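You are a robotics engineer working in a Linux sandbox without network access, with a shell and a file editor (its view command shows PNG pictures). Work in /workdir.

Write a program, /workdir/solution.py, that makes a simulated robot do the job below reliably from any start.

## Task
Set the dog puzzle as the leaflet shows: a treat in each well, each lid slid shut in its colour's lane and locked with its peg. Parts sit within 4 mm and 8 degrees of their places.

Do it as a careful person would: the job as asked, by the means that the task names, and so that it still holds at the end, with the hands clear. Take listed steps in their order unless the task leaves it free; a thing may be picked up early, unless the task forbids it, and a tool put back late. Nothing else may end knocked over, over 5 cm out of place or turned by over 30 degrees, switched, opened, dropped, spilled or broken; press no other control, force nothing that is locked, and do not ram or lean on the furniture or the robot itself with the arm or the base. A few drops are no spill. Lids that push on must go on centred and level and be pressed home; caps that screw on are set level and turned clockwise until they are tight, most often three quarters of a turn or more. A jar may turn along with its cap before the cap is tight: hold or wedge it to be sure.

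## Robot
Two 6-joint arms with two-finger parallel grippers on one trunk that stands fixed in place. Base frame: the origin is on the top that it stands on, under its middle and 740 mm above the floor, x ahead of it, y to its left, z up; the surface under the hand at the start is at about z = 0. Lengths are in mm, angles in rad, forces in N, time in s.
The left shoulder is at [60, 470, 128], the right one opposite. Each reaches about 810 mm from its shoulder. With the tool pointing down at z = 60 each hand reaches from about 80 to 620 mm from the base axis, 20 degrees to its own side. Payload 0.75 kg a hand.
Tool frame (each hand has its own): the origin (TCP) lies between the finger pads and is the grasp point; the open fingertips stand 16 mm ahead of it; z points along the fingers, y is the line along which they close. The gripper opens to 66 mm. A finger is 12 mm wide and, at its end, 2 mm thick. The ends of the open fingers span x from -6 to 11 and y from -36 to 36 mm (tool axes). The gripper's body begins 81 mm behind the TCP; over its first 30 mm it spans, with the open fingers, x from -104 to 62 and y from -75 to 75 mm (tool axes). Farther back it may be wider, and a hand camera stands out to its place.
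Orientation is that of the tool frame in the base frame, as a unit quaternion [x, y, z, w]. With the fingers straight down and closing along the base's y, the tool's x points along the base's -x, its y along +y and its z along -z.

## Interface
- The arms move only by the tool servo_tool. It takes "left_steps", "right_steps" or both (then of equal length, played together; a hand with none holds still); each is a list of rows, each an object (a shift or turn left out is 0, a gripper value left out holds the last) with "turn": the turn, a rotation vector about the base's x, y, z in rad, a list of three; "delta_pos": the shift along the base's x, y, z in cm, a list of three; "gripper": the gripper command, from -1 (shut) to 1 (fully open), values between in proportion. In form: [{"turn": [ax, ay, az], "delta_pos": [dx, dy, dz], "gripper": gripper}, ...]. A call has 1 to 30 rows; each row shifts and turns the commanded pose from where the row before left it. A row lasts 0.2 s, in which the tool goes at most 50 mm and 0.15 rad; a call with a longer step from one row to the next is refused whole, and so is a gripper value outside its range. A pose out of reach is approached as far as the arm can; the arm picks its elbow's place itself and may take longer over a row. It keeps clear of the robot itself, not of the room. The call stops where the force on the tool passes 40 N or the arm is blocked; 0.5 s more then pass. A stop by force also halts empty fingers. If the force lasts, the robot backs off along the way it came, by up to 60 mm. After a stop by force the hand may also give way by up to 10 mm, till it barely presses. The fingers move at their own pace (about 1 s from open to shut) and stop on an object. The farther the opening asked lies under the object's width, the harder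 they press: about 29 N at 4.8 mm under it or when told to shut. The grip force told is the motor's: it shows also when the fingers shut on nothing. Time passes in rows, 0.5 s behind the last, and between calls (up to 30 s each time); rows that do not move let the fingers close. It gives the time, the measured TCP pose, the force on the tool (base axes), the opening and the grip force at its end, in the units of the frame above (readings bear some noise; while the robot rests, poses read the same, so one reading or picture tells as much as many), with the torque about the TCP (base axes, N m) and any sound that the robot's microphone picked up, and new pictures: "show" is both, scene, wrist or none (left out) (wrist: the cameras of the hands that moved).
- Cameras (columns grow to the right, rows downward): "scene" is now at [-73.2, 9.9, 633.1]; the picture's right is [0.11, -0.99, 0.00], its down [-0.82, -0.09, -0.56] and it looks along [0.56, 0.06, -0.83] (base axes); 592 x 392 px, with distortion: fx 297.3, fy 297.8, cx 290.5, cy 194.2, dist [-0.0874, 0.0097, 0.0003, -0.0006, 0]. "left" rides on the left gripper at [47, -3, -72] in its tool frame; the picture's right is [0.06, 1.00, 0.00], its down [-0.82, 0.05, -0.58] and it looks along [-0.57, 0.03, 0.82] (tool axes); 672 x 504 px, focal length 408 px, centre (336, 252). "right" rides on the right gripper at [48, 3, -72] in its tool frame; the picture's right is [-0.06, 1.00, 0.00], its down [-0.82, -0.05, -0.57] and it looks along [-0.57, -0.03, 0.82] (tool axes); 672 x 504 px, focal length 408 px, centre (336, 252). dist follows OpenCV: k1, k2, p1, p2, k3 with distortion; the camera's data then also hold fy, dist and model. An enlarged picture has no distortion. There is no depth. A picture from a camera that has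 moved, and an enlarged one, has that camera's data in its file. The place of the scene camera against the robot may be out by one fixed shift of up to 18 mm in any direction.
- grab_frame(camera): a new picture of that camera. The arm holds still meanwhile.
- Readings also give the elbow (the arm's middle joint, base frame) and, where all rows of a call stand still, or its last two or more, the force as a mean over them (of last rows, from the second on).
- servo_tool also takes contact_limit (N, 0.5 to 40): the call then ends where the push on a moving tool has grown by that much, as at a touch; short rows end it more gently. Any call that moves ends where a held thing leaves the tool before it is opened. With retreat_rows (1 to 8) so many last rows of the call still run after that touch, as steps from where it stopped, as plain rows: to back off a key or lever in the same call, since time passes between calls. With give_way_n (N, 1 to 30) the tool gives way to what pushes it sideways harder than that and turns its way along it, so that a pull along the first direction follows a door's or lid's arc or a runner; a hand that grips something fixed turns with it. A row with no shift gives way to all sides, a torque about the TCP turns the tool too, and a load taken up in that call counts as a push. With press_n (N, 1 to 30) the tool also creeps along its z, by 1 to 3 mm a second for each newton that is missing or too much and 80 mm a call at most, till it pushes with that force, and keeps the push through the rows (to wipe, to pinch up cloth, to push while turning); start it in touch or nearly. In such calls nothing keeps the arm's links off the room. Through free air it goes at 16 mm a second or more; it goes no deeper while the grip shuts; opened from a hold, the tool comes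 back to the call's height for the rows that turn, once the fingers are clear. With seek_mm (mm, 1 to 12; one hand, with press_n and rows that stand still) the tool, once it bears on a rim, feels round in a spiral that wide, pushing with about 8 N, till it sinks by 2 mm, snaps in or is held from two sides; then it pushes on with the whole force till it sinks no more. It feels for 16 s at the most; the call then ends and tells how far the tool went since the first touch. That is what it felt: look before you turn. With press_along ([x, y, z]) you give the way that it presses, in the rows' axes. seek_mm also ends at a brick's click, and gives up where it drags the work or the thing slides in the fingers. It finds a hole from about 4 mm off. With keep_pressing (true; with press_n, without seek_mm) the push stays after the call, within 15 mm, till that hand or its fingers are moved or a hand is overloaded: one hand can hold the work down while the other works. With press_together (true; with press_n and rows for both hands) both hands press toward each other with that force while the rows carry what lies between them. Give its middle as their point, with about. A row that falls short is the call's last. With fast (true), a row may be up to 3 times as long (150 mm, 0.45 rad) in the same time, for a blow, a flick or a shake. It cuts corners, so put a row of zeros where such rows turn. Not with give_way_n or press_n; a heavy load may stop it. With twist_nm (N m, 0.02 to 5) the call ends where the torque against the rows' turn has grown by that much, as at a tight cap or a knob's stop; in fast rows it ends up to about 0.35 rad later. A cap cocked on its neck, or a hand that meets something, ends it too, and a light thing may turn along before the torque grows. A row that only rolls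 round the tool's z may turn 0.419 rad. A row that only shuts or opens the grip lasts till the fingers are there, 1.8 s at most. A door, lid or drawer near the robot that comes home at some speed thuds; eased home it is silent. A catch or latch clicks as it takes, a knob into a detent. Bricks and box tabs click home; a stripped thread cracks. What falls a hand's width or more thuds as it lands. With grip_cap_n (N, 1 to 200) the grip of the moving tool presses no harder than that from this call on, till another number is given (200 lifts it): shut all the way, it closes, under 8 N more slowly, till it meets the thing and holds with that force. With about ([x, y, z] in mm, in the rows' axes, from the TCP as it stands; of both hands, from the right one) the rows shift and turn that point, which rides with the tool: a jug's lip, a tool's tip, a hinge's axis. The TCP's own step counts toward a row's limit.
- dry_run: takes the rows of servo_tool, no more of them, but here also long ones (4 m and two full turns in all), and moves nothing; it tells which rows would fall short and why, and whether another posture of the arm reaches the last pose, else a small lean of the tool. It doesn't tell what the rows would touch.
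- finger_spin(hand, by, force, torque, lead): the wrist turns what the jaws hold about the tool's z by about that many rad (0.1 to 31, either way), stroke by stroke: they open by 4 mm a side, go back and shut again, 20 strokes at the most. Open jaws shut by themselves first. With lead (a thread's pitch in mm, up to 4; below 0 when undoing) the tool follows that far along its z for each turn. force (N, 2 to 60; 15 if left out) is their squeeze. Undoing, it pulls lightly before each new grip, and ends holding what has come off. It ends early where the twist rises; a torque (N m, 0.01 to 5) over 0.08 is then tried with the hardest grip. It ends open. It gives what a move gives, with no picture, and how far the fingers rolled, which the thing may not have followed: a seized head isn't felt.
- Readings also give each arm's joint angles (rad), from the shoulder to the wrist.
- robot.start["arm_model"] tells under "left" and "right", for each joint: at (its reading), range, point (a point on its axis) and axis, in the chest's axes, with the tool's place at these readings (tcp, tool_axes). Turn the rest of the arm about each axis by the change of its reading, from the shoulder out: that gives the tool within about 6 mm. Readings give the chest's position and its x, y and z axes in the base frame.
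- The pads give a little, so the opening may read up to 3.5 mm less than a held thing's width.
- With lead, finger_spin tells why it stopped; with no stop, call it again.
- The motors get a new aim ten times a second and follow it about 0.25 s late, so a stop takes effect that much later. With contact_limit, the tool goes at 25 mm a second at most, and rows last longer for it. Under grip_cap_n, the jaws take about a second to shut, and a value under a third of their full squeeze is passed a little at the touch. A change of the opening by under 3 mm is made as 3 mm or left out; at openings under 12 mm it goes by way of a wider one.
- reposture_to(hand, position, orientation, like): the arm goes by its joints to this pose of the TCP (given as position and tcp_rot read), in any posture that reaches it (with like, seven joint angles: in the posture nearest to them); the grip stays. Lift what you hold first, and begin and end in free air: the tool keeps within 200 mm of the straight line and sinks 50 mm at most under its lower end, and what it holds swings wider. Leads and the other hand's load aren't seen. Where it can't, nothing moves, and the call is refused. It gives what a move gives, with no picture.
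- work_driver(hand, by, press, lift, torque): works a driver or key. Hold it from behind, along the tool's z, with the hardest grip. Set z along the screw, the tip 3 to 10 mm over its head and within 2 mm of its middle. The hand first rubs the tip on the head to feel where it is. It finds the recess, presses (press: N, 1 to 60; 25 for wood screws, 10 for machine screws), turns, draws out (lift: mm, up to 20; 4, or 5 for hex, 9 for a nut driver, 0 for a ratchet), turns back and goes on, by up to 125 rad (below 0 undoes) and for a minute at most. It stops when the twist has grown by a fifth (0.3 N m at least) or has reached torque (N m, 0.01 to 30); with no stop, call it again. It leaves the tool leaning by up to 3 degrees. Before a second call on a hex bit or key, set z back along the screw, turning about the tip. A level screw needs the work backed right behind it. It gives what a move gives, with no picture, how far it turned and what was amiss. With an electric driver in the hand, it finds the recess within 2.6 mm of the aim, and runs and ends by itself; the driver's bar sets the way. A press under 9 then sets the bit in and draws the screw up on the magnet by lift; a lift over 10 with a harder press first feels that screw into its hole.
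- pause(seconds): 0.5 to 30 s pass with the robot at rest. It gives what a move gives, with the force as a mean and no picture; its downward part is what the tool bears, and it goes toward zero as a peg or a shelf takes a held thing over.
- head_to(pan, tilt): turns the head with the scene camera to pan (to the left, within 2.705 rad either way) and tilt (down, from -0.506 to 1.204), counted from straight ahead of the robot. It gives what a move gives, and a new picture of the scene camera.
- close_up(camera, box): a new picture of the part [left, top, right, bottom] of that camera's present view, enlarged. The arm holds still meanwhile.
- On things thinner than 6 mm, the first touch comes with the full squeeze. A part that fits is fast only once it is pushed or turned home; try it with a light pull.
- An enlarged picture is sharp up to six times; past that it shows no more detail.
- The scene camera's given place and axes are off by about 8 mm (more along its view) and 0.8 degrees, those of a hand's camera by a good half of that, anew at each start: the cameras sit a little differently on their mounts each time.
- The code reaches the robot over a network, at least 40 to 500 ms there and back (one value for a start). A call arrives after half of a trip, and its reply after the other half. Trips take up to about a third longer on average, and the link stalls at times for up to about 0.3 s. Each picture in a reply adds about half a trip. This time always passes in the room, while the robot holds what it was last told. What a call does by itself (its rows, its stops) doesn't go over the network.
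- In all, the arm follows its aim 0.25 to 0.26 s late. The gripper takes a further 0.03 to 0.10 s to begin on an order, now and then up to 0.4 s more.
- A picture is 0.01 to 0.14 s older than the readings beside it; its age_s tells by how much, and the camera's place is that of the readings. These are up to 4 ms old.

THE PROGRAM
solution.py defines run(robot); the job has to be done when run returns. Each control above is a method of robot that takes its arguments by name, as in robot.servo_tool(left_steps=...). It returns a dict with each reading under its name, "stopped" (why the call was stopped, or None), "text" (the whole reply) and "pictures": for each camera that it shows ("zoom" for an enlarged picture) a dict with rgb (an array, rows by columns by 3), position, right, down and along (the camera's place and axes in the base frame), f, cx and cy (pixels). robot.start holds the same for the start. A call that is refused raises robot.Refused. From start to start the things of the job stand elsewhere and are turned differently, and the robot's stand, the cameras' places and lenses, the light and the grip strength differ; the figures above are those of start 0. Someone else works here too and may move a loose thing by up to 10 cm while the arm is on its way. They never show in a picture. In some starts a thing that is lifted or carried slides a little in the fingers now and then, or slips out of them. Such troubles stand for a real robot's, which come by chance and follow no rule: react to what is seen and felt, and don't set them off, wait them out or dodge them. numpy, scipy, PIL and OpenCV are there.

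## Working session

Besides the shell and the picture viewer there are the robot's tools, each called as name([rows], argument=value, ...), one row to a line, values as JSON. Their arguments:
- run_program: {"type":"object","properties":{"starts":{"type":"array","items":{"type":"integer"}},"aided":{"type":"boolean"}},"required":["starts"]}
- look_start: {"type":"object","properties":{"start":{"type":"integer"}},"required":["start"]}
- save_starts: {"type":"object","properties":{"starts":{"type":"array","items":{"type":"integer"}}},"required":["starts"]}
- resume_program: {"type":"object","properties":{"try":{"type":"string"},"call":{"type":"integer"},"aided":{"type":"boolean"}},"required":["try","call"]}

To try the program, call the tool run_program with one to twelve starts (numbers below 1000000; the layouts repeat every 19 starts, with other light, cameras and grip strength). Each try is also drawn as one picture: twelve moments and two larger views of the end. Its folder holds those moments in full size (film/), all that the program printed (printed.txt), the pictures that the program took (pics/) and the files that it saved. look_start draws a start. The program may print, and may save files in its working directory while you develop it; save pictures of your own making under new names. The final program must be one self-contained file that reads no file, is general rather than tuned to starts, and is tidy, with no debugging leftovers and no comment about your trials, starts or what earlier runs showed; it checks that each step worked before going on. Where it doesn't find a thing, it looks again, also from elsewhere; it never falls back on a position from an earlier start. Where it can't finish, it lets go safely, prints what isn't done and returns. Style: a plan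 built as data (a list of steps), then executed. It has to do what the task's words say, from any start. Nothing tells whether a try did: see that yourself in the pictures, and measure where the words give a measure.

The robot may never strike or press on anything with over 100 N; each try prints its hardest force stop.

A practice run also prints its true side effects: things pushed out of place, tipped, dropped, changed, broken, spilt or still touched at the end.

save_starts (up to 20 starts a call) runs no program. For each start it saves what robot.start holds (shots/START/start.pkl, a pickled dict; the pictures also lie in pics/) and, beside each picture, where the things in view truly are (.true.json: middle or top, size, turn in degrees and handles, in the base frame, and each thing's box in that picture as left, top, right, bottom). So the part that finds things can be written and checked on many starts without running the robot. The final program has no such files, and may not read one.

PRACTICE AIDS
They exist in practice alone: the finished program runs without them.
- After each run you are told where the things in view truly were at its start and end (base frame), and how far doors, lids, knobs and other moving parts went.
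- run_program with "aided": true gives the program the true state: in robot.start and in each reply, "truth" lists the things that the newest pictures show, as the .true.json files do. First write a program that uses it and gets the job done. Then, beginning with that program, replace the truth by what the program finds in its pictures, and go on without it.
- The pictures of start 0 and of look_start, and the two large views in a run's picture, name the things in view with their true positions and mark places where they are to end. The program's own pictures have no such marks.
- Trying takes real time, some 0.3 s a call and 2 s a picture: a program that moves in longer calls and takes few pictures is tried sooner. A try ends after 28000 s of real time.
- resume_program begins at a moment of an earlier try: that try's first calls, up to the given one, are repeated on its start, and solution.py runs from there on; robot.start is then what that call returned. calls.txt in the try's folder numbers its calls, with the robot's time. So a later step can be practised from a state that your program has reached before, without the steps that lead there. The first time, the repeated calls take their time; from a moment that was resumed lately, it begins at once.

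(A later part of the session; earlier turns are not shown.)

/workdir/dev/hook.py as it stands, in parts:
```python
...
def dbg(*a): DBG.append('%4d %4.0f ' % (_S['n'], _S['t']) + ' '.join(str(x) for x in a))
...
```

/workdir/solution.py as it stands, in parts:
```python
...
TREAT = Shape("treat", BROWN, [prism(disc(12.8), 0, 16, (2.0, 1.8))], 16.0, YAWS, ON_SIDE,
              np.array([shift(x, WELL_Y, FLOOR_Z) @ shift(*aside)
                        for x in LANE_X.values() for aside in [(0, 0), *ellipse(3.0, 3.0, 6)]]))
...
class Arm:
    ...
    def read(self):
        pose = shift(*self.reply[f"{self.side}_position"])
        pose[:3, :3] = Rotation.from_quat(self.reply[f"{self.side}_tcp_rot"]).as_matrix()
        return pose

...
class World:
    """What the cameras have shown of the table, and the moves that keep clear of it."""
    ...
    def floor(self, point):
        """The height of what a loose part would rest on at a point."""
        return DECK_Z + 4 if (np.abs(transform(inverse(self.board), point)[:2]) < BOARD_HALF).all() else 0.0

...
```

```bash
cd /workdir && cat src/60_world.py
```

```text
# ---------------------------------------------------------------- what is where

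HEAD_POSES = [(0.08, 1.06), (0.7, 1.05), (-0.6, 1.05), (0.08, 0.85)]
SEAT_SPREAD = {"treat": spread([0.01, 0.01, 0.1], [4, 4, 0.3]), "lid": spread([0.01, 0.01, 0.03], [1, 5, 0.5]),
               "peg": spread([0.02, 0.02, 0.05], [1, 1, 5], shift(z=DECK_Z - FLOOR_Z))}
# The least merit of a fit that counts; a treat is shaded in its well and mirrored in its dish.
SEAT_MERIT = {"treat": 0.42, "lid": 0.55, "peg": 0.65}
LOOSE_MERIT = {"treat": 0.5, "lid": 0.55, "peg": 0.55}
# How far a close look at the board slants toward the wells, first and second: a lid shows its front, a peg its height.
SLANTS = {"treat": (0, 15 * DEG), "lid": (12 * DEG, 35 * DEG), "peg": (-35 * DEG, 35 * DEG)}


@dataclass(eq=False)
class Part:
    """A part is loose at a pose, set at a seat in the board's frame, held, or not found."""
    shape: Shape
    pose: np.ndarray = None
    seat: np.ndarray = None
    arm: Arm = None
    hold: np.ndarray = None     # the pose of the tool that holds it, in the part's frame
    troubles: int = 0           # how often no way to take it was found
    searches: int = 0           # how often a search for it failed
    place: np.ndarray = None    # where it was last known to be
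    askew: bool = False         # a lid that may ride on a rail, which hardly shows from above


class World:
    """What the cameras have shown of the table, and the moves that keep clear of it."""

    def __init__(self, robot):
        self.robot = robot
        self.arms = [Arm(robot, side) for side in ("left", "right")]
        self.parts = [Part(shape) for shape in [TREAT] * 4 + [*LIDS.values(), *PEGS.values()]]
        self.grey = grey_of(robot.start["pictures"]["scene"])
        self.head_error = np.eye(4)
        self.board = self.leaflet = self.dish = None
        self.decoys = []            # (shape, place, doubt) where a part was not found or could not be taken

    def pose_of(self, part):
        return part.pose if part.seat is None else self.board @ part.seat

    def pose_in_hand(self, part):
        return part.arm.pose @ inverse(part.hold)

    def load(self):
        return next((part for part in self.parts if part.arm), None)

    def floor(self, point):
        """The height of what a loose part would rest on at a point."""
        return DECK_Z + 4 if (np.abs(transform(inverse(self.board), point)[:2]) < BOARD_HALF).all() else 0.0

    def solids(self, but=None):
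        """All that a hand has to keep clear of."""
        solids = [solid(column, np.eye(4), 12) for column in MAST]
        solids += [solid(column, shift(*arm.kinematics.shoulder[:2]), 5) for arm in self.arms for column in SHOULDER]
        if self.leaflet is not None:
            solids.append(solid(LEAFLET, self.leaflet, 14))
        if self.board is not None:
            solids.append(solid(np.minimum(BOARD_CORNERS, [np.inf, np.inf, DECK_Z - 4]), self.board, 2))
            solids += [solid(grid(*box.T), self.board, 1) for box in BOARD.boxes]
        for part in self.parts:
            if part is not but and self.pose_of(part) is not None:
                margin = 6 if part.seat is None else 2
                solids += [solid(piece, self.pose_of(part), margin) for piece in part.shape.pieces]
        return solids

    # moves

    def route(self, arm, goal):
        balls, load = hand_balls(WIDE_OPEN), self.load()
        if load and load.arm is arm:
            balls = np.vstack([balls, np.pad(transform(inverse(load.hold), load.shape.corners[::3]), ((0, 0), (0, 1)))])
        return find_route(arm, goal, balls, self.solids())

    def travel(self, arm, goal, opening=None):
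        """Takes a hand to a pose in free air, with the other one out of the way."""
        self.park(but=arm)
        arm.follow(self.route(arm, goal), goal, opening)

    def park(self, but=None):
        """Takes the hands out of the way; one that holds a part stays low."""
        for arm in self.arms:
            home = shift(z=-125 * any(part.arm is arm for part in self.parts)) @ arm.home
            if arm is not but and norm(arm.lack(home)) > 45:
                arm.follow(self.route(arm, home), home)

    # the scene camera

    def scene(self, head_pose):
        self.park()
        view = View(self.robot.head_to(pan=head_pose[0], tilt=head_pose[1])["pictures"]["scene"], self.grey)
        return view, view.read @ self.head_error

    def enlarged(self, view, camera, points):
        pixels = view.project(transform(inverse(camera), points))
        box = np.r_[np.maximum(pixels.min(0) - 14, 0), np.minimum(pixels.max(0) + 14, view.size)]
        return View(self.robot.close_up(camera="scene", box=box.astype(int).tolist())["pictures"]["zoom"], self.grey)

    def sight_board(self, uncertainty):
        """Finds board and leaflet with the scene camera; gives its read pose and the board's pose before it."""
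        for head_pose in HEAD_POSES:
            view, camera = self.scene(head_pose)
            leaflet = spot_leaflet(view, camera)
            if leaflet is not None:
                self.leaflet = leaflet
                view.hide([LEAFLET], inverse(camera) @ leaflet, 1)
            rough = spot_board(view, camera)
            if rough is None:
                continue
            zoom, fits = self.enlarged(view, camera, transform(rough, BOARD_CORNERS)), []
            for pose in inverse(camera) @ rough @ turn(2, np.array([0, np.pi])):
                prior = Prior(pose, spread([uncertainty * DEG] * 2 + [0.1], [30, 30, 15 * uncertainty]))
                trials = [shift(*depth * uncertainty * unit(pose[:3, 3])) @ pose @ turn(2, yaw * DEG)
                          for yaw, depth in grid(np.arange(-8, 9, 2), [-28, 0, 28])]
                fits.append(fit_board(zoom, prior, trials, 80))
            fit = max(fits, key=lambda fit: fit.matched)
            if fit.share > 0.3:
                return view.read, fit.pose
        raise Setback("the board is not in sight")

    def find_board(self):
        read, seen = self.sight_board(0.3)
        self.board = levelled(read @ self.head_error @ seen, 0)

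    def hide_known(self, view, camera, but=None):
        """Masks the leaflet and the parts whose places are known, as far as they could hide or mimic another."""
        sight = inverse(camera)
        if self.leaflet is not None:
            view.hide([LEAFLET], sight @ self.leaflet, 0)
        for part in self.parts:
            sunk = part.shape is TREAT and part.seat is not None and but and but.shape is not TREAT
            if part is not but and self.pose_of(part) is not None and not sunk:
                view.hide(part.shape.pieces, sight @ self.pose_of(part), 1 + int(view.focal / 150))

    def doubt(self, shape, pose):
        """Counts against a patch of colour that may lie beyond the table's side, or that has misled before."""
        misled = sum(doubt for other, place, doubt in self.decoys if other is shape and norm(pose[:2, 3] - place) < 25)
        return misled + np.clip(0.004 * (abs(pose[1, 3]) - 500), 0, 0.3)

    def spot(self, view, camera, missing, tumbled):
        """Gives the missing parts the best of the patches of their colours."""
        self.hide_known(view, camera)
        for colour in sorted({part.shape.colour for part in missing}):
            sideways = tumbled and colour != TREAT.colour
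            while wanted := {part.shape: part for part in missing if part.pose is None and part.shape.colour == colour}:
                options = [(score - self.doubt(shape, pose), pose, part) for shape, part in wanted.items()
                           for score, pose in spot_parts(view, camera, shape, self.floor, sideways)]
                score, pose, part = max(options, key=first, default=(0, None, None))
                if score < 0.3:
                    break
                part.pose = pose
                view.hide(part.shape.pieces, inverse(camera) @ pose, 1 + int(view.focal / 150))

    def find_parts(self, tumbled):
        """Looks for all loose parts with the scene camera, turning the head for those that it misses."""
        loose = [part for part in self.parts if part.seat is None and not part.arm]
        for part in loose:
            part.pose = None
        for head_pose in HEAD_POSES:
            if missing := [part for part in loose if part.pose is None]:
                self.spot(*self.scene(head_pose), missing, tumbled)
                tumbled = True
        treats = [part.pose for part in loose if part.shape is TREAT and part.pose is not None]
        if len(treats) > (0 if self.dish is None else 3):
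            self.dish = np.mean(treats, 0)[:2, 3]

    # the hands' cameras

    def aim_at(self, spot, distance, gaze=-6 * Z):
        """Takes the hand that suits best to where its camera looks at a spot; gives that arm, or None.

        gaze is the way that it should look, and the longer, the more that matters.
        """
        options = []
        for arm in self.arms:
            tools = viewpoints(arm, [spot], distance, self.solids(), 20)
            way = np.abs(arm.joints_for(tools) - arm.joints_for(arm.pose)).max(-1, initial=0)
            sights = unit(spot - (tools @ arm.eye)[:, :3, 3])
            costs = posture_cost(arm, tools) + mishap_cost(arm, tools) - sights @ gaze + way
            options += [(cost, arm, tool) for cost, tool in zip(costs, tools)]
        _, arm, tool = min(options, key=first, default=(0, None, None))
        if arm:
            self.travel(arm, tool, WIDE_OPEN)
        return arm

    def search(self, part):
        """Looks for a part from nearer by: over the board first, then all over the table."""
        spots = [transform(self.board, [x, 25, DECK_Z]) for x in (-75, 75)]
        middle = spots[0] if part.place is None else part.place
        spots.sort(key=lambda spot: norm(spot - middle))
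        if part.searches < 2:
            table = grid([40, 220, 400, 560], np.arange(-450, 451, 180), [0])
            spots += sorted(table, key=lambda spot: norm(spot - middle))
        for spot in spots:
            arm = self.aim_at(spot, 200 if spot[2] else 270)
            if arm and self.locate(arm, part, shift(*spot), 130 if spot[2] else 220):
                return
        part.searches += 1
        raise Setback(f"the {part.shape} is nowhere to be seen")

    def inspect(self, part):
        """Takes a close look at a part on the board, and another from elsewhere if that does not show it."""
        last, kind = self.pose_of(part), part.shape.kind
        for slant in SLANTS[kind]:
            gaze = -(self.board @ turn(0, slant))[:3, 2]
            arm = self.aim_at(transform(last, part.shape.middle), 185, 14 * gaze)
            if not arm or self.locate(arm, part, last, 100 if kind == "lid" else 40):
                break
            arm.mishaps.append(arm.goal)
        self.expect(part, last)

    def calibrate_camera(self, arm):
        """Learns how a camera sits on its hand, turning the hand until the fingers show against a plain ground."""
        self.park()
        for yaw in (0.6, -0.6, 1.2, -1.2, 1.8, -1.8, 0.0):
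            if arm.find_fingers():
                return
            self.travel(arm, arm.home @ turn(2, yaw), WIDE_OPEN)
        raise Setback(f"the {arm.side} hand's camera does not make out its fingers")

    def board_viewpoints(self, arm):
        """Tool poses from which a hand sees the board's middle or, if that is far away, its nearer end."""
        for xs, ys in (([-70, 0, 70], [0]), ([-130, -70, 0, 70, 130], [-50, 0, 50])):
            tools = viewpoints(arm, transform(self.board, grid(xs, ys, [DECK_Z])), 240, self.solids(), 40)
            if len(tools) >= 20:
                break
        return tools

    def sight_from(self, arm, tool):
        """The board as a hand that may not be calibrated yet sees it from a pose; None if it does not."""
        self.travel(arm, tool, WIDE_OPEN)
        view, camera = arm.look(), arm.camera
        focus = view.on_level(camera, view.centre - [0, 60], DECK_Z)
        poses = [inverse(camera) @ about(focus, turn(2, yaw * DEG) @ shift(z=z)) @ self.board
                 for yaw, z in grid(np.arange(-15, 16, 3), [-24, -8, 8, 24])]
        expected = inverse(camera) @ self.board
        fit = fit_board(view, Prior(expected, spread(0.1, 20, inverse(expected))), poses, 100)
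        return Sighting(arm, arm.kinematics.joints(arm.read), fit) if fit.matched > 130 and fit.share > 0.68 else None

    def calibrate_arms(self, first_view):
        """Learns each arm's errors from several views of the board, and the scene camera's from the same board."""
        for _ in range(2):
            read, seen = self.sight_board(1.0)
            self.board = board = levelled(read @ seen, 0)
            self.head_error = inverse(read) @ board @ inverse(seen)
        sightings, misfit = [], 0.0
        for arm in self.arms:
            own = []
            for tool in np.roll(far_apart(arm, self.board_viewpoints(arm), 7), -first_view, 0):
                if not (sighting := self.sight_from(arm, tool)):
                    continue
                errors, pose, worse = calibrate(self.arms, sightings + own + [sighting], board)
                if worse < misfit + 45:
                    own, misfit, self.board = own + [sighting], worse, pose
                    for each in self.arms:
                        each.errors = errors[each]
                if len(own) == 4:
                    break
            if len(own) < 3:
                raise Setback(f"the {arm.side} hand's views of the board do not agree")
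            sightings += own
        read, again = self.sight_board(1.0)
        if norm(difference(levelled(read @ self.head_error @ again, 0), board) * [150, 150, 150, 1, 1, 0]) > 6:
            raise Setback("the board was moved while the arms were measured against it")
        self.head_error = inverse(read) @ self.board @ inverse(again)

    def watch_board(self, arm, view, near):
        """Refits the board in a hand's picture, most exactly about a point of it."""
        sight, bare = inverse(arm.camera), view.hidden.copy()
        for part in self.parts:
            pose = self.pose_in_hand(part) if part.arm else self.pose_of(part)
            if pose is not None:
                view.hide(part.shape.pieces, sight @ pose, 4)
        expected = sight @ levelled(self.board, 0)
        covariance = spread([0.003, 0.003, 0.03], [6, 6, 1.5], shift(*near))
        fit, *rivals = (fit_edges(view, BOARD.outline, board_rater, pose, Prior(pose, covariance), (14, 10, 7, 4, 3, 2))
                        for pose in expected @ LANE_SLIPS[:3])
        if fit.matched < 0.4 * fit.expected + 8 or any(rival.score > fit.score for rival in rivals):
            raise Setback("the board is not where it was")
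        self.board, view.board, view.hidden = arm.camera @ fit.pose, fit.pose, bare

    def watch_load(self, part, view):
        """Refits the held part, which may have slid or swung between the fingers."""
        expected, pads = inverse(part.hold @ part.arm.eye), part.hold @ shift(*PAD)
        spin = 3 if 2 < part.shape.symmetry < YAWS else 8
        swing, enough = (1.2, 0.68) if part.shape is TREAT else (7, 0.8)    # a squat outline hardly shows a swing
        firm = spread(np.array([0.7, 1.2, 0.7]) * DEG, [1, 0.4, 1], pads) + spread([0, 0, 2 * DEG], 0)
        loose = spread(np.array([1.5, swing, 1.5]) * DEG, [3, 0.6, 3], pads) + spread([0, 0, spin * DEG], 0)
        fits = [fit_part(view, part.shape, [expected], covariance) for covariance in (firm, loose)]
        if max(fit.share for fit in fits) < enough:
            slides = [pads @ shift(x, 0, z) @ turn(1, angle * DEG) @ inverse(pads)
                      for x, z, angle in grid([-4, 0, 4], [-3, 1, 6], [-15, 0, 15])]
            fits += [fit_part(view, part.shape, [expected @ slide], loose) for slide in slides]

        def rank(fit):
            """Only a pose that leaves the part between the fingers counts, and a new one has to be clearly better."""
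            pad = transform(inverse(part.arm.eye @ fit.pose), PAD)
            held = (np.abs(pad - part.shape.middle) < part.shape.pieces[-1].max(0) - part.shape.middle + 2).all()
            return held * (fit.share + 0.05 * (fit is fits[0]) + 0.05 * any(fit is near for near in fits[:2]))

        fit = max(fits, key=rank)
        if rank(fit) > 0.55:
            part.hold = inverse(part.arm.eye @ fit.pose)

    def fit_seated(self, view, shape, near, within):
        """The fit of a part that sits in the board, that far around a point; None if none does."""
        distances, fits = norm((self.board @ shape.seats)[:, :2, 3] - near[:2]).round(), []
        for index in np.argsort(distances, kind="stable")[:np.sum(distances < within)]:
            fits.append(fit_part(view, shape, [view.board @ shape.seats[index]], SEAT_SPREAD[shape.kind]))
            if fits[-1].merit > 0.7:
                break
        return best_fit(fits, SEAT_MERIT[shape.kind])

    def fit_loose(self, view, camera, shape, guess, within):
        """The fit of a part that lies anyhow, that far around a pose; None if none does."""
        spotted = spot_parts(view, camera, shape, self.floor, True, transform(guess, shape.middle), within)
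        fits = []
        for pose in [guess] + [pose for score, pose in spotted[:2] if score > 0.3]:
            middle = transform(pose, shape.middle)
            turns, depth = ([0.15, 0.15, 0.2], 5) if self.floor(middle) else ([0.005, 0.005, 0.2], 3)
            covariance = spread(turns, [10, 10, depth], inverse(pose) @ shift(*middle))
            fits.append(fit_part(view, shape, [inverse(camera) @ pose], covariance))
        return best_fit(fits, LOOSE_MERIT[shape.kind])

    def locate(self, arm, part, guess, within):
        """Looks for a part that is not held, that far around a pose; tells whether it is there."""
        view, shape, near = arm.look(), part.shape, transform(guess, part.shape.middle)
        on_board = self.floor(near) > 0
        if on_board:
            self.watch_board(arm, view, transform(inverse(self.board), near))
        self.hide_known(view, arm.camera, but=part)
        fit = self.fit_seated(view, shape, near, within) if on_board else None
        if not fit or (fit.merit < 0.7 and shape is not TREAT):
            loose = self.fit_loose(view, arm.camera, shape, guess, within)
            fit = loose if loose and (not fit or loose.merit > fit.merit + 0.2) else fit
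        part.pose, part.seat = arm.camera @ fit.pose if fit else None, None
        return fit is not None

    def expect(self, part, last):
        """Gives up the step if a look did not find the part near its last pose."""
        part.place = last[:3, 3]
        if self.pose_of(part) is None:
            self.decoys.append((part.shape, last[:2, 3], 0.3))
            raise Setback(f"the {part.shape} is not where it was")

    def watch_part(self, arm, part, within):
        """Refits a part near its last pose."""
        last = self.pose_of(part)
        self.locate(arm, part, last, within)
        self.expect(part, last)
```

```bash
cd /workdir && cat dev/show.sh; wc -l runs/040_start528/dbg.txt; head -c 6000 runs/040_start528/dbg.txt; cat dev/hook.py | head -80
```

```text
#!/bin/bash
# show.sh RUN [brief|mid|full] : condensed trace
d=$(ls -d /workdir/runs/$1* | tail -1)
case ${2:-brief} in
 brief) grep -E "STEP|SETBACK|CRASH|Error|seat|ROUTE|stand_aside|review|search|hookerr|File" $d/dbg.txt | sed -E 's/STEP (put a treat into the|lay the|slide the|lock the) ([a-z]+).*/\1 \2/; s/put a treat into the/TREAT/; s/lay the/LAY/; s/slide the/SLIDE/; s/lock the/PEG/; s/ +/ /g';;
 mid) grep -vE "found|fit_board|leaflet|glide| dry | cal [1-7] " $d/dbg.txt | sed -E 's/ +/ /g';;
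 full) sed -E 's/ +/ /g' $d/dbg.txt;;
esac
449 runs/040_start528/dbg.txt
   3   10 fingers 0.96
   4   10 fingers 0.97
   6   13 fit_board 710 738
   6   13 fit_board 181 661
   8   17 fit_board 711 738
   8   17 fit_board 187 681
  10   24 fit_board 495 525
  10   24 cal 1 chi 0.4 (0.1 0.1 -0.1 -0.1 1.2 -0.3) (405.2 5.4 0.0) h83.9 t0.0
  12   30 fit_board 470 495
  12   30 cal 2 chi 1.3 (-0.0 -0.0 0.1 0.2 1.3 -0.8) (404.7 5.9 0.0) h84.1 t0.0
  14   36 fit_board 389 410
  14   36 cal 3 chi 2.6 (-0.0 -0.1 0.2 0.2 1.2 -0.9) (404.5 6.0 0.0) h84.1 t0.0
  18   53 fit_board 445 465
  18   53 cal 4 chi 4.7 (-0.1 -0.2 0.3 0.1 1.1 -1.0) (404.2 5.9 0.0) h84.2 t0.0
  22   69 fit_board 504 540
  22   69 cal 5 chi 5.0 (-0.0 -0.1 -0.1 0.1 1.4 1.6) (403.7 5.5 0.0) h84.1 t0.0
  24   75 fit_board 487 516
  24   75 cal 6 chi 8.3 (0.3 -0.0 -0.3 -0.5 1.5 2.1) (403.7 5.7 0.0) h84.1 t0.0
  27   85 fit_board 402 427
  27   85 cal 7 chi 13.6 (0.3 -0.3 -0.1 -0.6 1.5 2.1) (403.4 5.1 0.0) h84.1 t0.0
  29   91 fit_board 478 524
  29   91 cal 8 chi 15.4 (0.3 -0.4 -0.0 -0.6 1.5 2.1) (403.5 5.2 0.0) h84.1 t0.0
  32   98 fit_board 710 738
  32   98 fit_board 184 681
  33  102   leaflet (646 21)
  33  102   found dog treat (487.9 -117.2 0.0) h0.0 t0.0
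  33  102   found dog treat (314.9 -303.1 0.0) h0.0 t0.0
  33  102   found dog treat (373.5 -288.4 0.0) h0.0 t0.0
  33  102   found dog treat (388.2 -345.6 0.0) h0.0 t0.0
  33  102   found red lid (238.2 204.4 0.0) h105.0 t0.0
  33  102   found blue lid (159.9 109.9 0.0) h75.0 t0.0
  33  102   found yellow lid (345.6 294.9 0.0) h90.0 t0.0
  33  102   found green lid (134.6 263.7 0.0) h150.0 t0.0
  33  102   found red peg (199.3 -359.8 0.0) h0.0 t0.0
  33  102   found blue peg (189.9 -21.1 0.0) h75.0 t0.0
  33  102   found yellow peg (508.5 -296.3 0.0) h0.0 t0.0
  33  102   found green peg (496.0 356.2 0.0) h90.0 t0.0
  33  102 STEP put a treat into the red lane's well
  33  102 SETBACK plan_pick no hand can take the dog treat where it lies
  33  102   recover
  35  106 fit_board 711 738
  35  106 fit_board 189 748
  35  106   scene board (403.5 5.3 0.0) h84.1 t0.0
  36  110   leaflet (636 27)
  36  110   found dog treat (329.0 -361.6 0.0) h0.0 t0.0
  36  110   found dog treat (314.9 -303.1 0.0) h0.0 t0.0
  36  110   found dog treat (373.5 -288.4 0.0) h0.0 t0.0
  36  110   found dog treat (388.2 -345.6 0.0) h0.0 t0.0
  36  110   found red lid (237.2 203.3 0.0) h105.0 t0.0
  36  110   found blue lid (158.6 110.4 0.0) h75.0 t0.0
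  36  110   found yellow lid (347.1 294.5 0.0) h90.0 t0.0
  36  110   found green lid (135.4 262.4 0.0) h150.0 t0.0
  36  110   found red peg (199.2 -359.5 0.0) h0.0 t0.0
  36  110   found blue peg (190.5 -20.9 0.0) h75.0 t0.0
  36  110   found yellow peg (509.2 -295.8 0.0) h0.0 t0.0
  36  110   found green peg (495.9 356.1 0.0) h90.0 t0.0
  36  110 STEP put a treat into the red lane's well
  36  110   plan right lean -0 span 376
  38  116   part 69/109 113/113 (367.8 -283.0 5.8) h-1.2 t0.0
  38  116   plan right lean -0 span 377
  40  119   part 112/112 111/111 (367.5 -283.4 6.1) h-0.3 t0.0
  40  119   plan right lean -0 span 377
  44  126     glide (0.2 -1.3 -54.4) (1.3 -0.6 -28.2 2.6) (-0.1 1.0 -9.9 3.9) (-1.0 -0.1 -2.1 3.6) z36 F(1 -0 4)
  45  126   part 149/153 149/153 (368.2 -283.8 5.4) h-0.5 t0.0
  46  128     glide (-0.3 -0.5 -6.9) (1.3 0.0 1.3 2.1) z31 F(-2 -1 2)
  48  130     glide (1.3 0.0 -11.2) (-0.5 -1.2 -3.8 3.1) (-0.1 -0.3 -0.7 3.1) z19 F(1 0 3)
  49  132     grip 0.0 -> 24.8 3.4
  51  135   load 106/109 106/109 pad (-1.1 -0.4 13.9) lean 1.0 side -0.9 (372.4 -283.2 81.3) h-0.9 t1.1
  51  135   insert
  53  141   load 92/110 92/110 pad (-1.2 -0.4 14.2) lean 1.1 side -0.9 (346.9 -104.7 85.9) h-111.0 t3.5
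  53  141   board 118/134 77/201 1/15 (404.1 5.1 0.0) h83.9 t0.0
  54  143     glide (-2.5 3.0 -10.9) (4.4 -0.2 -8.8 0.5) z75 F(7 9 0)
  57  147     glide (4.4 -0.2 -35.8) (1.4 -0.1 -13.1 2.0) (0.0 -0.2 -5.0 3.8) (-0.8 -0.5 0.8 3.3) z48 F(-0 1 3)
  58  147   load 91/109 90/109 pad (-1.1 -0.4 13.9) lean 1.2 side -0.9 (345.1 -101.1 47.5) h-111.0 t1.0
  58  147   board 64/96 44/147 3/24 (405.0 5.1 0.5) h83.7 t0.0
  62  154     glide (-0.2 -0.4 -25.2) (-0.1 2.0 -16.9 2.2) (-0.7 -0.2 -10.6 3.5) (-0.5 0.3 -2.7 3.5) (-0.4 0.2 1.0 3.3) z22 F(0 -0 3)
  62  154     glide (-0.4 0.2 1.0) z22 F(0 -0 3)
  63  155     grip 31.8 -> 31.8 0.1
  66  159   board 113/143 80/261 5/28 (403.8 4.8 -0.4) h83.9 t0.1
  66  159   part 66/114 67/114 seat (-112.9 47.9 10.0) h0.0 t0.0 
  66  159 STEP put a treat into the blue lane's well
  66  159   plan right lean -0 span 320
  68  163   part 72/101 76/101 (311.5 -298.1 -0.9) h-0.9 t0.0
  68  163   plan right lean -0 span 320
  73  171     glide (-1.0 2.0 -66.3) (2.0 0.1 -42.2 3.2) (-0.2 -0.6 -17.6 1.9) (-0.6 0.4 -6.8 3.2) (0.7 -0.4 0.1 2.6) z29 F(0 1 3)
  74  171   part 139/160 71/158 (309.8 -297.3 4.9) h-3.9 t0.0
  74  171     glide (-1.0 0.5 1.9) z31 F(0 1 3)
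  81  179     glide (-1.0 0.5 -10.6) (-1.6 -0.1 -1.5 3.6) (-0.4 -1.1 -1.3 1.3) (1.7 0.4 -0.6 0.8) (1.8 0.8 0.0 1.7) (0.2 1.1 0.0 1.1) (0.1 1.1 0.0 1.3) (-1.1 -1.4 0.1 1.2) z18 F(0 -1 1)
  82  181     grip 0.0 -> 24.5 6.3
  84  184   load 94/107 97/108 pad (-0.7 0.3 13.5) lean 1.2 side 0.9 (317.2 -293.0 84.2) h-0.7 t1.5
  84  184   insert
  86  189   load 93/108 94/107 pad (-0.8 0.4 13.9) lean 1.4 side 0.9 (354.8 -32.3 79.9) h-66.4 t2.6
  86  189   board 180/200 137/270 83/134 (404.0 5.0 -0.2) h84.0 t0.0
  87  190     glide (-2.6 5.0 -5.1) (-0.8 -0.2 -5.8 -2.4) z75 F(-7 -11 -2)
  90  194     glide (-0.8 -0.2 -32.8) (2.0 -0.4 -11.2 3.6) (1.7 -0.7 -3.1 2.8) (0.5 -0.3 0.6 2.4) z48 F(2 1 2)
  91  194   load 93/107 93/107 pad (-0.8 0.4 13.8) lean 1.6 side 0.9 (351.7 -27.0 47.4) h-65.6 t1.4
  91  194   board 112/144 92/199 47/94 (404.2 5.2 0.3) h83.8 t0.0
  94  200     glide (0.7 0.0 -25.3) (1.7 0.7 -13.9 0.7) (0.6 -0.1 -8.4 2.7) (0.5 -0.5 -1.3 2.7) z22 F(0 2 3)
  94  200     glide (0.5 -0.5 -1.3) z22 F(0 2 3)
  95  202     grip 31.5 -> 31.5 0.0
  98  205   board 234/261 175/385 93/146 (404.0 4.9 -0.3) h84.0 t0.1
  98  205   part 65/116 6

# ================= dev hook =================
import pickle as _pk, traceback as _tb, os as _os
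CASES = []
LOG, DBG, _S = [], [], {'t': 0, 'truth': {}, 'fits': [], 'n': 0, 'ov': {}}
def dbg(*a): DBG.append('%4d %4.0f ' % (_S['n'], _S['t']) + ' '.join(str(x) for x in a))
def _f(v, d=1): return '(' + ' '.join('%.*f' % (d, x) for x in np.ravel(v)) + ')'
class _Logged:
    def __init__(s, r):
        s._r = r; s.Refused = r.Refused; s.start = r.start; s._log('start', {}, r.start)
    def _log(s, name, k, o):
        o = dict(o); _S['t'] = o.get('t', _S['t']); _S['n'] = len(LOG)
        if o.get('pictures') and 'truth' in o: _S['truth'] = o['truth']
        o['pictures'] = {c: dict(p, rgb=None) for c, p in o.get('pictures', {}).items()}
        LOG.append((name, k, o))
        if name == 'dry_run': dbg('dry', o['text'][:200].replace('\n', ' '))
    def __getattr__(s, name):
        def call(**k):
            if _S['t'] > 3600: raise RuntimeError('dev time cap')
            o = getattr(s._r, name)(**k); s._log(name, k, o); return o
        return call
def _truth(shape, pose):
    key = 'board' if shape is None else 'dog treat' if shape is TREAT else COLOUR_NAMES[shape.colour] + ' sl' if shape.kind == 'lid' else {RED: 'round', BLUE: 'square', YELLOW: 'six', GREEN: 'oval'}[shape.colour]
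    T = [shift(*t['centre'][:2], t['foot_top_z'][0]) @ turn(2, t['yaw'] * DEG) for t in _S['truth'] if key in t['name']]
    return min(T, key=lambda t: norm(t[:3, 3] - pose[:3, 3])) if T else None
def _err(shape, pose):
    if pose is None: return 'None'
    T = _truth(shape, pose); k = shape.symmetry if shape else 1
    return _f(pose[:3, 3]) + ' h%.1f t%.1f' % (heading(pose) / DEG, tilt(pose) / DEG) + ('' if T is None else ' err' + _f((pose - T)[:3, 3]) + '%.1f' % (wrap((heading(pose) - heading(T)) * k) / k / DEG))
def _draw(view, outline, fit, tag):
    im = _S['ov'].get(_S['n'])
    im = np.clip(view.image, 0, 255).astype(np.uint8)[..., ::-1].copy() if im is None else cv2.imdecode(im, 1)
    px = view.project(transform(fit.pose, outline(view, fit.pose)[0]))
    for u, k in zip(px, view.shows(px)):
        if k: cv2.circle(im, tuple(np.rint(u).astype(int).tolist()), 1, (0, 255, 0) if outline == BOARD.outline else (255, 0, 255), -1)
    cv2.putText(im, '%d %s %d/%d' % (_S['n'], tag, fit.matched, fit.expected), (4, 16 if outline == BOARD.outline else 34), 0, 0.55, (255, 255, 255), 2)
    _S['ov'][_S['n']] = cv2.imencode('.jpg', im, [cv2.IMWRITE_JPEG_QUALITY, 88])[1]
def _wrap(owner, name, after=None, before=None):
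    g = globals(); f = g.get(name) if owner is None else getattr(owner, name, None)
    if f is None: return
    def w(*a, **k):
        if before: before(*a, **k)
        r = None
        try:
            r = f(*a, **k); return r
        except Setback as e:
            if not getattr(e, 'seen', 0): e.seen = 1; dbg('SETBACK', name, e)
            raise
        finally:
            try:
                if after: after(r, *a, **k)
            except Exception as e: dbg('hookerr', name, repr(e))
    if owner is None: g[name] = w
    else: setattr(owner, name, w)
def _fs():
    F = _S['fits']; F = F if len(F) < 5 else [F[0], max(F, key=lambda f: f.share)]; s = ' '.join('%d/%d' % (f.matched, f.expected) for f in F); _S['fits'] = []; return s
def _best(r, view, shape, poses, cov):
    _S['fits'].append(r)
    if 'last' not in _S or r.share > _S['last'][2].share: _S['last'] = (view, part_outline(shape), r, str(shape))
    CASES.append(dict(n=_S['n'], shape=str(shape), poses=np.array(poses), cov=cov, board=view.board, hidden=cv2.imencode('.png', view.hidden)[1], pose=r.pose, matched=r.matched, expected=r.expected))
def _part_done(tag):
    if 'last' in _S: _draw(*_S.pop('last'))
    return tag + ' ' + _fs()
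_wrap(None, 'fit_part', _best)
_wrap(None, 'fit_board', lambda r, view, *a, **k: (dbg('fit_board', r.matched, r.expected), _draw(view, BOARD.outline, r, 'board') if r.share > .3 else 0))
_wrap(None, 'fit_fingers', lambda r, *a: dbg('fingers %.2f' % r.share))
_wrap(None, 'fit_edges', lambda r, view, outline, *a: _S.setdefault('bf', []).append(r) if outline == BOARD.outline else 0)
_wrap(None, 'calibrate', lambda r, arms, s, b: dbg('cal', len(s), 'chi %.1f' % r[2], _f(r[0][s[-1].arm][:6]), _err(None, r[1])))
def _wb(r, w, arm, view, *a, **k):
    F = _S['bf']; _draw(view, BOARD.outline, F[0], 'board'); dbg('  board', ' '.join('%d/%d' % (f.matched, f.expected) for f in F), _err(None, w.board))
_wrap(World, 'watch_board', _wb, lambda *a, **k: _S.update(bf=[]))
_wrap(World, 'watch_load', lambda r, w, p, *a, **k: dbg(_part_done('  load'), 'pad', _f(transform(p.hold, PAD)), 'lean %.1f side %.1f' % (np.arctan2(p.hold[2, 0], -p.hold[2, 2]) / DEG, p.hold[2, 1] / DEG), _err(p.shape, p.arm.pose @ inverse(p.hold))))
def _ws(r, w, arm, p, *a, **k):
    s = _part_done('  part')
    if p.pose is None or w.floor(p.pose[:3, 3]) == 0: return dbg(s, _err(p.shape, p.pose))
    B, T, seat = _truth(None, w.board), _truth(p.shape, p.pose), inverse(w.board) @ p.pose
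    dbg(s, 'seat', _f(seat[:3, 3]), 'h%.1f t%.1f' % (heading(seat) / DEG, tilt(seat) / DEG), '' if B is None or T is None else 'true' + _f((inverse(B) @ T)[:3, 3]))
_wrap(World, 'locate', _ws)
def _route(r, arm, goal, balls, solids):
```

```bash
cd /workdir && cat > dev/fault3.py <<'EOF'

# dev only: the first close looks at the last loose treat see nothing
_locate = World.locate
_blind = [2]
def _blind_locate(self, arm, part, guess, within):
    seated = sum(p.shape is TREAT and p.seat is not None for p in self.parts)
    found = _locate(self, arm, part, guess, within)
    if part.shape is TREAT and seated == 3 and part.seat is None and self.floor(guess[:3, 3]) == 0 and _blind[0] and found:
        _blind[0] -= 1
        part.pose = None
        dbg('FAULT blind')
        return False
    return found
World.locate = _blind_locate
_make_plan = make_plan
def make_plan():
    return _make_plan()[:4]
EOF
tail -30 dev/hook.py | cut -c1-200; cat src/*.py dev/hook.py dev/fault3.py > solution.py; python -c "import ast;ast.parse(open('solution.py').read())"
```

```text
    if p.pose is None or w.floor(p.pose[:3, 3]) == 0: return dbg(s, _err(p.shape, p.pose))
    B, T, seat = _truth(None, w.board), _truth(p.shape, p.pose), inverse(w.board) @ p.pose
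    dbg(s, 'seat', _f(seat[:3, 3]), 'h%.1f t%.1f' % (heading(seat) / DEG, tilt(seat) / DEG), '' if B is None or T is None else 'true' + _f((inverse(B) @ T)[:3, 3]))
_wrap(World, 'locate', _ws)
def _route(r, arm, goal, balls, solids):
    g = clearances(arm.true_pose(arm.kinematics.joints(np.array([arm.read, *arm.route(r)])), arm.errors), balls, solids).min(-1)
    if g.min() < min(g[0], g[-1], 12) - 3 or g.min() < -4: dbg('    ROUTE tight', arm.side, len(r), _f([g[0], g.min(), g[-1]]))
_wrap(None, 'find_route', _route)
_wrap(World, 'find_parts', lambda r, w, *a, **k: [dbg('  leaflet', None if w.leaflet is None else _f(w.leaflet[:2, 3], 0))] + [dbg('  found', p.shape, _err(p.shape, p.pose)) for p in w.parts if p.seat
_wrap(World, 'find_board', lambda r, w: dbg('  scene board', _err(None, w.board)))
_wrap(World, 'search', lambda r, w, p: dbg('  search', p.shape, _err(p.shape, p.pose)))
def _gl(r, arm, goal, tip=PAD, *a, **k):
    dbg('    glide', ' '.join(_f(x) for x in _S['tr']).replace('-0.0', '0.0'), 'z%.0f' % transform(goal, tip)[2], 'F' + _f(arm.reply[arm.side + '_contact_force'], 0)); _S['goal'] = None
_wrap(Arm, 'glide', _gl, lambda arm, goal, tip=PAD, *a, **k: _S.update(goal=(goal, tip), tr=[arm.lack(goal, tip)]))
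_wrap(Arm, 'nudge', lambda r, arm, *a, **k: _S['tr'].append(np.r_[arm.lack(*_S['goal']), arm.force[2]]) if _S.get('goal') else 0)
_wrap(Arm, 'grip', lambda r, arm, o, *a: dbg('    grip %.1f -> %.1f' % (o, arm.opening), arm.reply[arm.side + '_gripper_force']))
_wrap(Job, 'plan_pick', lambda r, j, p, s: r and dbg('  plan', r[0].side, 'lean %.0f' % (np.arctan2(r[1][2, 0], -r[1][2, 2]) / DEG), 'span %.0f' % norm(r[0].kinematics.wrist(p.pose @ r[1]))))
for _n in ('set_part', 'slide_lid'): _wrap(Job, _n, None, lambda j, s: dbg('STEP', s.text))
for _n in ('stand_aside', 'recover', 'insert', 'review'): _wrap(Job, _n, None, lambda *a, _n=_n, **k: dbg(' ', _n))
_run = run
def run(robot):
    try:
        _run(_Logged(robot))
    except Exception:
        print('CRASH', _tb.format_exc()); dbg('CRASH', _tb.format_exc())
    finally:
        open('dbg.txt', 'w').write('\n'.join(DBG) + '\n')
        _pk.dump(_S['ov'], open('ov.pkl', 'wb'))
        _pk.dump(CASES, open('cases.pkl', 'wb'))
        _pk.dump(LOG, open('log.pkl', 'wb'))
```

run_program(starts=[528])

```text
start 528: the program ran to its end; ended at 474 s after 214 calls; force stops 0; side effects: none; picture: runs/041_start528/film.png
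truly, at the start (base frame, mm): dog puzzle board middle [409.0, 5.0, 21.0], turned 84.0 degrees; dog treat middle [315.0, -298.0, 12.0], turned -77.0 degrees; red sliding lid middle [242.0, 203.0, 16.0], turned -69.0 degrees; round peg middle [204.0, -359.0, 26.0], turned 97.0 degrees; dog treat middle [328.0, -356.0, 12.0], turned -77.0 degrees; blue sliding lid middle [164.0, 110.0, 16.0], turned -106.0 degrees; square peg middle [195.0, -21.0, 26.0], turned -103.0 degrees; dog treat middle [373.0, -284.0, 12.0], turned -77.0 degrees; yellow sliding lid middle [351.0, 294.0, 16.0], turned 95.0 degrees; six-sided peg middle [514.0, -296.0, 26.0], turned 160.0 degrees; dog treat middle [387.0, -342.0, 12.0], turned -77.0 degrees; green sliding lid middle [140.0, 263.0, 16.0], turned -32.0 degrees; oval peg middle [502.0, 357.0, 26.0], turned -64.0 degrees; leaflet middle [645.0, 27.0, 133.0], turned -93.0 degrees; treat dish middle [351.0, -320.0, 4.0], turned -77.0 degrees
truly, at the end (base frame, mm): dog puzzle board middle [409.0, 5.0, 21.0], turned 84.0 degrees; dog treat middle [357.0, -28.0, 18.0], turned 128.0 degrees; red sliding lid middle [242.0, 203.0, 16.0], turned -69.0 degrees; round peg middle [204.0, -359.0, 26.0], turned 97.0 degrees; dog treat middle [328.0, -356.0, 12.0], turned -77.0 degrees; blue sliding lid middle [164.0, 110.0, 16.0], turned -106.0 degrees; square peg middle [195.0, -21.0, 26.0], turned -103.0 degrees; dog treat middle [350.0, -102.0, 18.0], turned 166.0 degrees; yellow sliding lid middle [351.0, 294.0, 16.0], turned 95.0 degrees; six-sided peg middle [514.0, -296.0, 26.0], turned 160.0 degrees; dog treat middle [366.0, 46.0, 18.0], turned 102.0 degrees; green sliding lid middle [140.0, 263.0, 16.0], turned -32.0 degrees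; oval peg middle [502.0, 357.0, 26.0], turned -64.0 degrees; treat dish middle [351.0, -320.0, 4.0], turned -77.0 degrees
While trying to put a treat into the green lane's well: the dog treat is not where it was.
While trying to put a treat into the green lane's well: no hand can take the dog treat where it lies.
While trying to put a treat into the green lane's well: no hand can take the dog treat where it lies.
While trying to put a treat into the green lane's well: the dog treat is not where it was.
While trying to put a treat into the green lane's well: no dog treat is left.
While trying to put a treat into the green lane's well: no dog treat is left.
While trying to put a treat into the green lane's well: no dog treat is left.
While trying to put a treat into the green lane's well: no dog treat is left.
While trying to put a treat into the green lane's well: no dog treat is left.
While trying to put a treat into the green lane's well: no dog treat is left.
While trying to put a treat into the green lane's well: no dog treat is left.
While trying to put a treat into the green lane's well: no dog treat is left.
While trying to put a treat into the green lane's well: no dog treat is left.
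Not done: put a treat into the green lane's well.
```

```bash
cd /workdir && dev/show.sh 041 full | grep -vE "glide|lid \(|peg \(|fit_board|leaflet" | awk '/green lane/{f=1} f' | head -70 | cut -c1-170
```

```text
 153 310 STEP put a treat into the green lane's well
 153 310 plan right lean -0 span 309
 156 321 part 88/110 96/112 (323.7 -355.4 5.7) h0.0 t0.0
 156 321 FAULT blind
 156 321 SETBACK set_part the dog treat is not where it was
 156 321 recover
 159 325 scene board (404.1 5.4 0.0) h84.0 t0.0
 160 329 found dog treat (487.7 -119.1 0.0) h0.0 t0.0
 160 329 STEP put a treat into the green lane's well
 160 329 SETBACK plan_pick no hand can take the dog treat where it lies
 160 329 recover
 162 334 scene board (404.1 5.4 0.0) h84.0 t0.0
 163 338 found dog treat (487.7 -119.1 0.0) h0.0 t0.0
 163 338 STEP put a treat into the green lane's well
 163 338 SETBACK plan_pick no hand can take the dog treat where it lies
 163 338 recover
 165 344 scene board (404.1 5.4 0.0) h84.0 t0.0
 169 358 found dog treat (452.0 -108.7 34.2) h0.0 t0.0
 169 358 STEP put a treat into the green lane's well
 171 362 board 171/200 116/280 25/55 (404.3 5.4 0.7) h84.0 t0.0
 171 362 part 0/98 None
 173 365 board 202/218 128/355 67/131 (404.6 5.6 0.4) h83.9 t0.1
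 173 365 part 0/99 None
 173 365 SETBACK set_part the dog treat is not where it was
 173 365 recover
 176 373 scene board (404.2 5.4 0.0) h84.0 t0.0
 180 386 found dog treat None
 180 386 STEP put a treat into the green lane's well
 182 391 board 551/589 281/482 290/475 (403.5 5.4 0.2) h84.1 t0.0
 182 391 part 13/34 19/38 seat (-117.2 44.2 10.0) h-0.2 t0.0 
 182 391 search dog treat (347.5 -106.6 10.3) h83.9 t0.0
 184 394 board 315/351 240/400 154/219 (403.8 5.3 -0.1) h84.0 t0.0
 184 394 part 0/26 20/44 None
 186 396 board 283/322 205/347 105/174 (404.3 5.0 -0.3) h83.8 t0.1
 186 396 part 19/33 18/31 seat (-117.4 44.3 10.0) h0.2 t0.0 
 186 396 review
 186 396 STEP put a treat into the green lane's well
 186 396 SETBACK set_part no dog treat is left
 186 396 recover
 189 404 scene board (404.1 5.5 0.0) h84.0 t0.0
 190 408 STEP put a treat into the green lane's well
 190 408 SETBACK set_part no dog treat is left
 190 408 recover
 192 412 scene board (404.0 5.5 0.0) h84.0 t0.0
 193 416 STEP put a treat into the green lane's well
 193 416 SETBACK set_part no dog treat is left
 193 416 recover
 195 420 scene board (404.0 5.5 0.0) h84.0 t0.0
 196 425 STEP put a treat into the green lane's well
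 196 425 SETBACK set_part no dog treat is left
 196 425 recover
 198 429 scene board (404.0 5.5 0.0) h84.0 t0.0
 199 434 STEP put a treat into the green lane's well
 199 434 SETBACK set_part no dog treat is left
 199 434 recover
 201 438 scene board (404.0 5.5 0.0) h84.0 t0.0
 202 442 review
 202 442 STEP put a treat into the green lane's well
 202 442 SETBACK set_part no dog treat is left
 202 442 recover
 204 446 scene board (404.0 5.5 0.0) h84.0 t0.0
 205 450 STEP put a treat into the green lane's well
 205 450 SETBACK set_part no dog treat is left
 205 450 recover
 207 454 scene board (404.0 5.5 0.0) h84.0 t0.0
 208 458 STEP put a treat into the green lane's well
 208 458 SETBACK set_part no dog treat is left
 208 458 recover
 210 462 scene board (404.0 5.5 0.0) h84.0 t0.0
 211 466 STEP put a treat into the green lane's well
```

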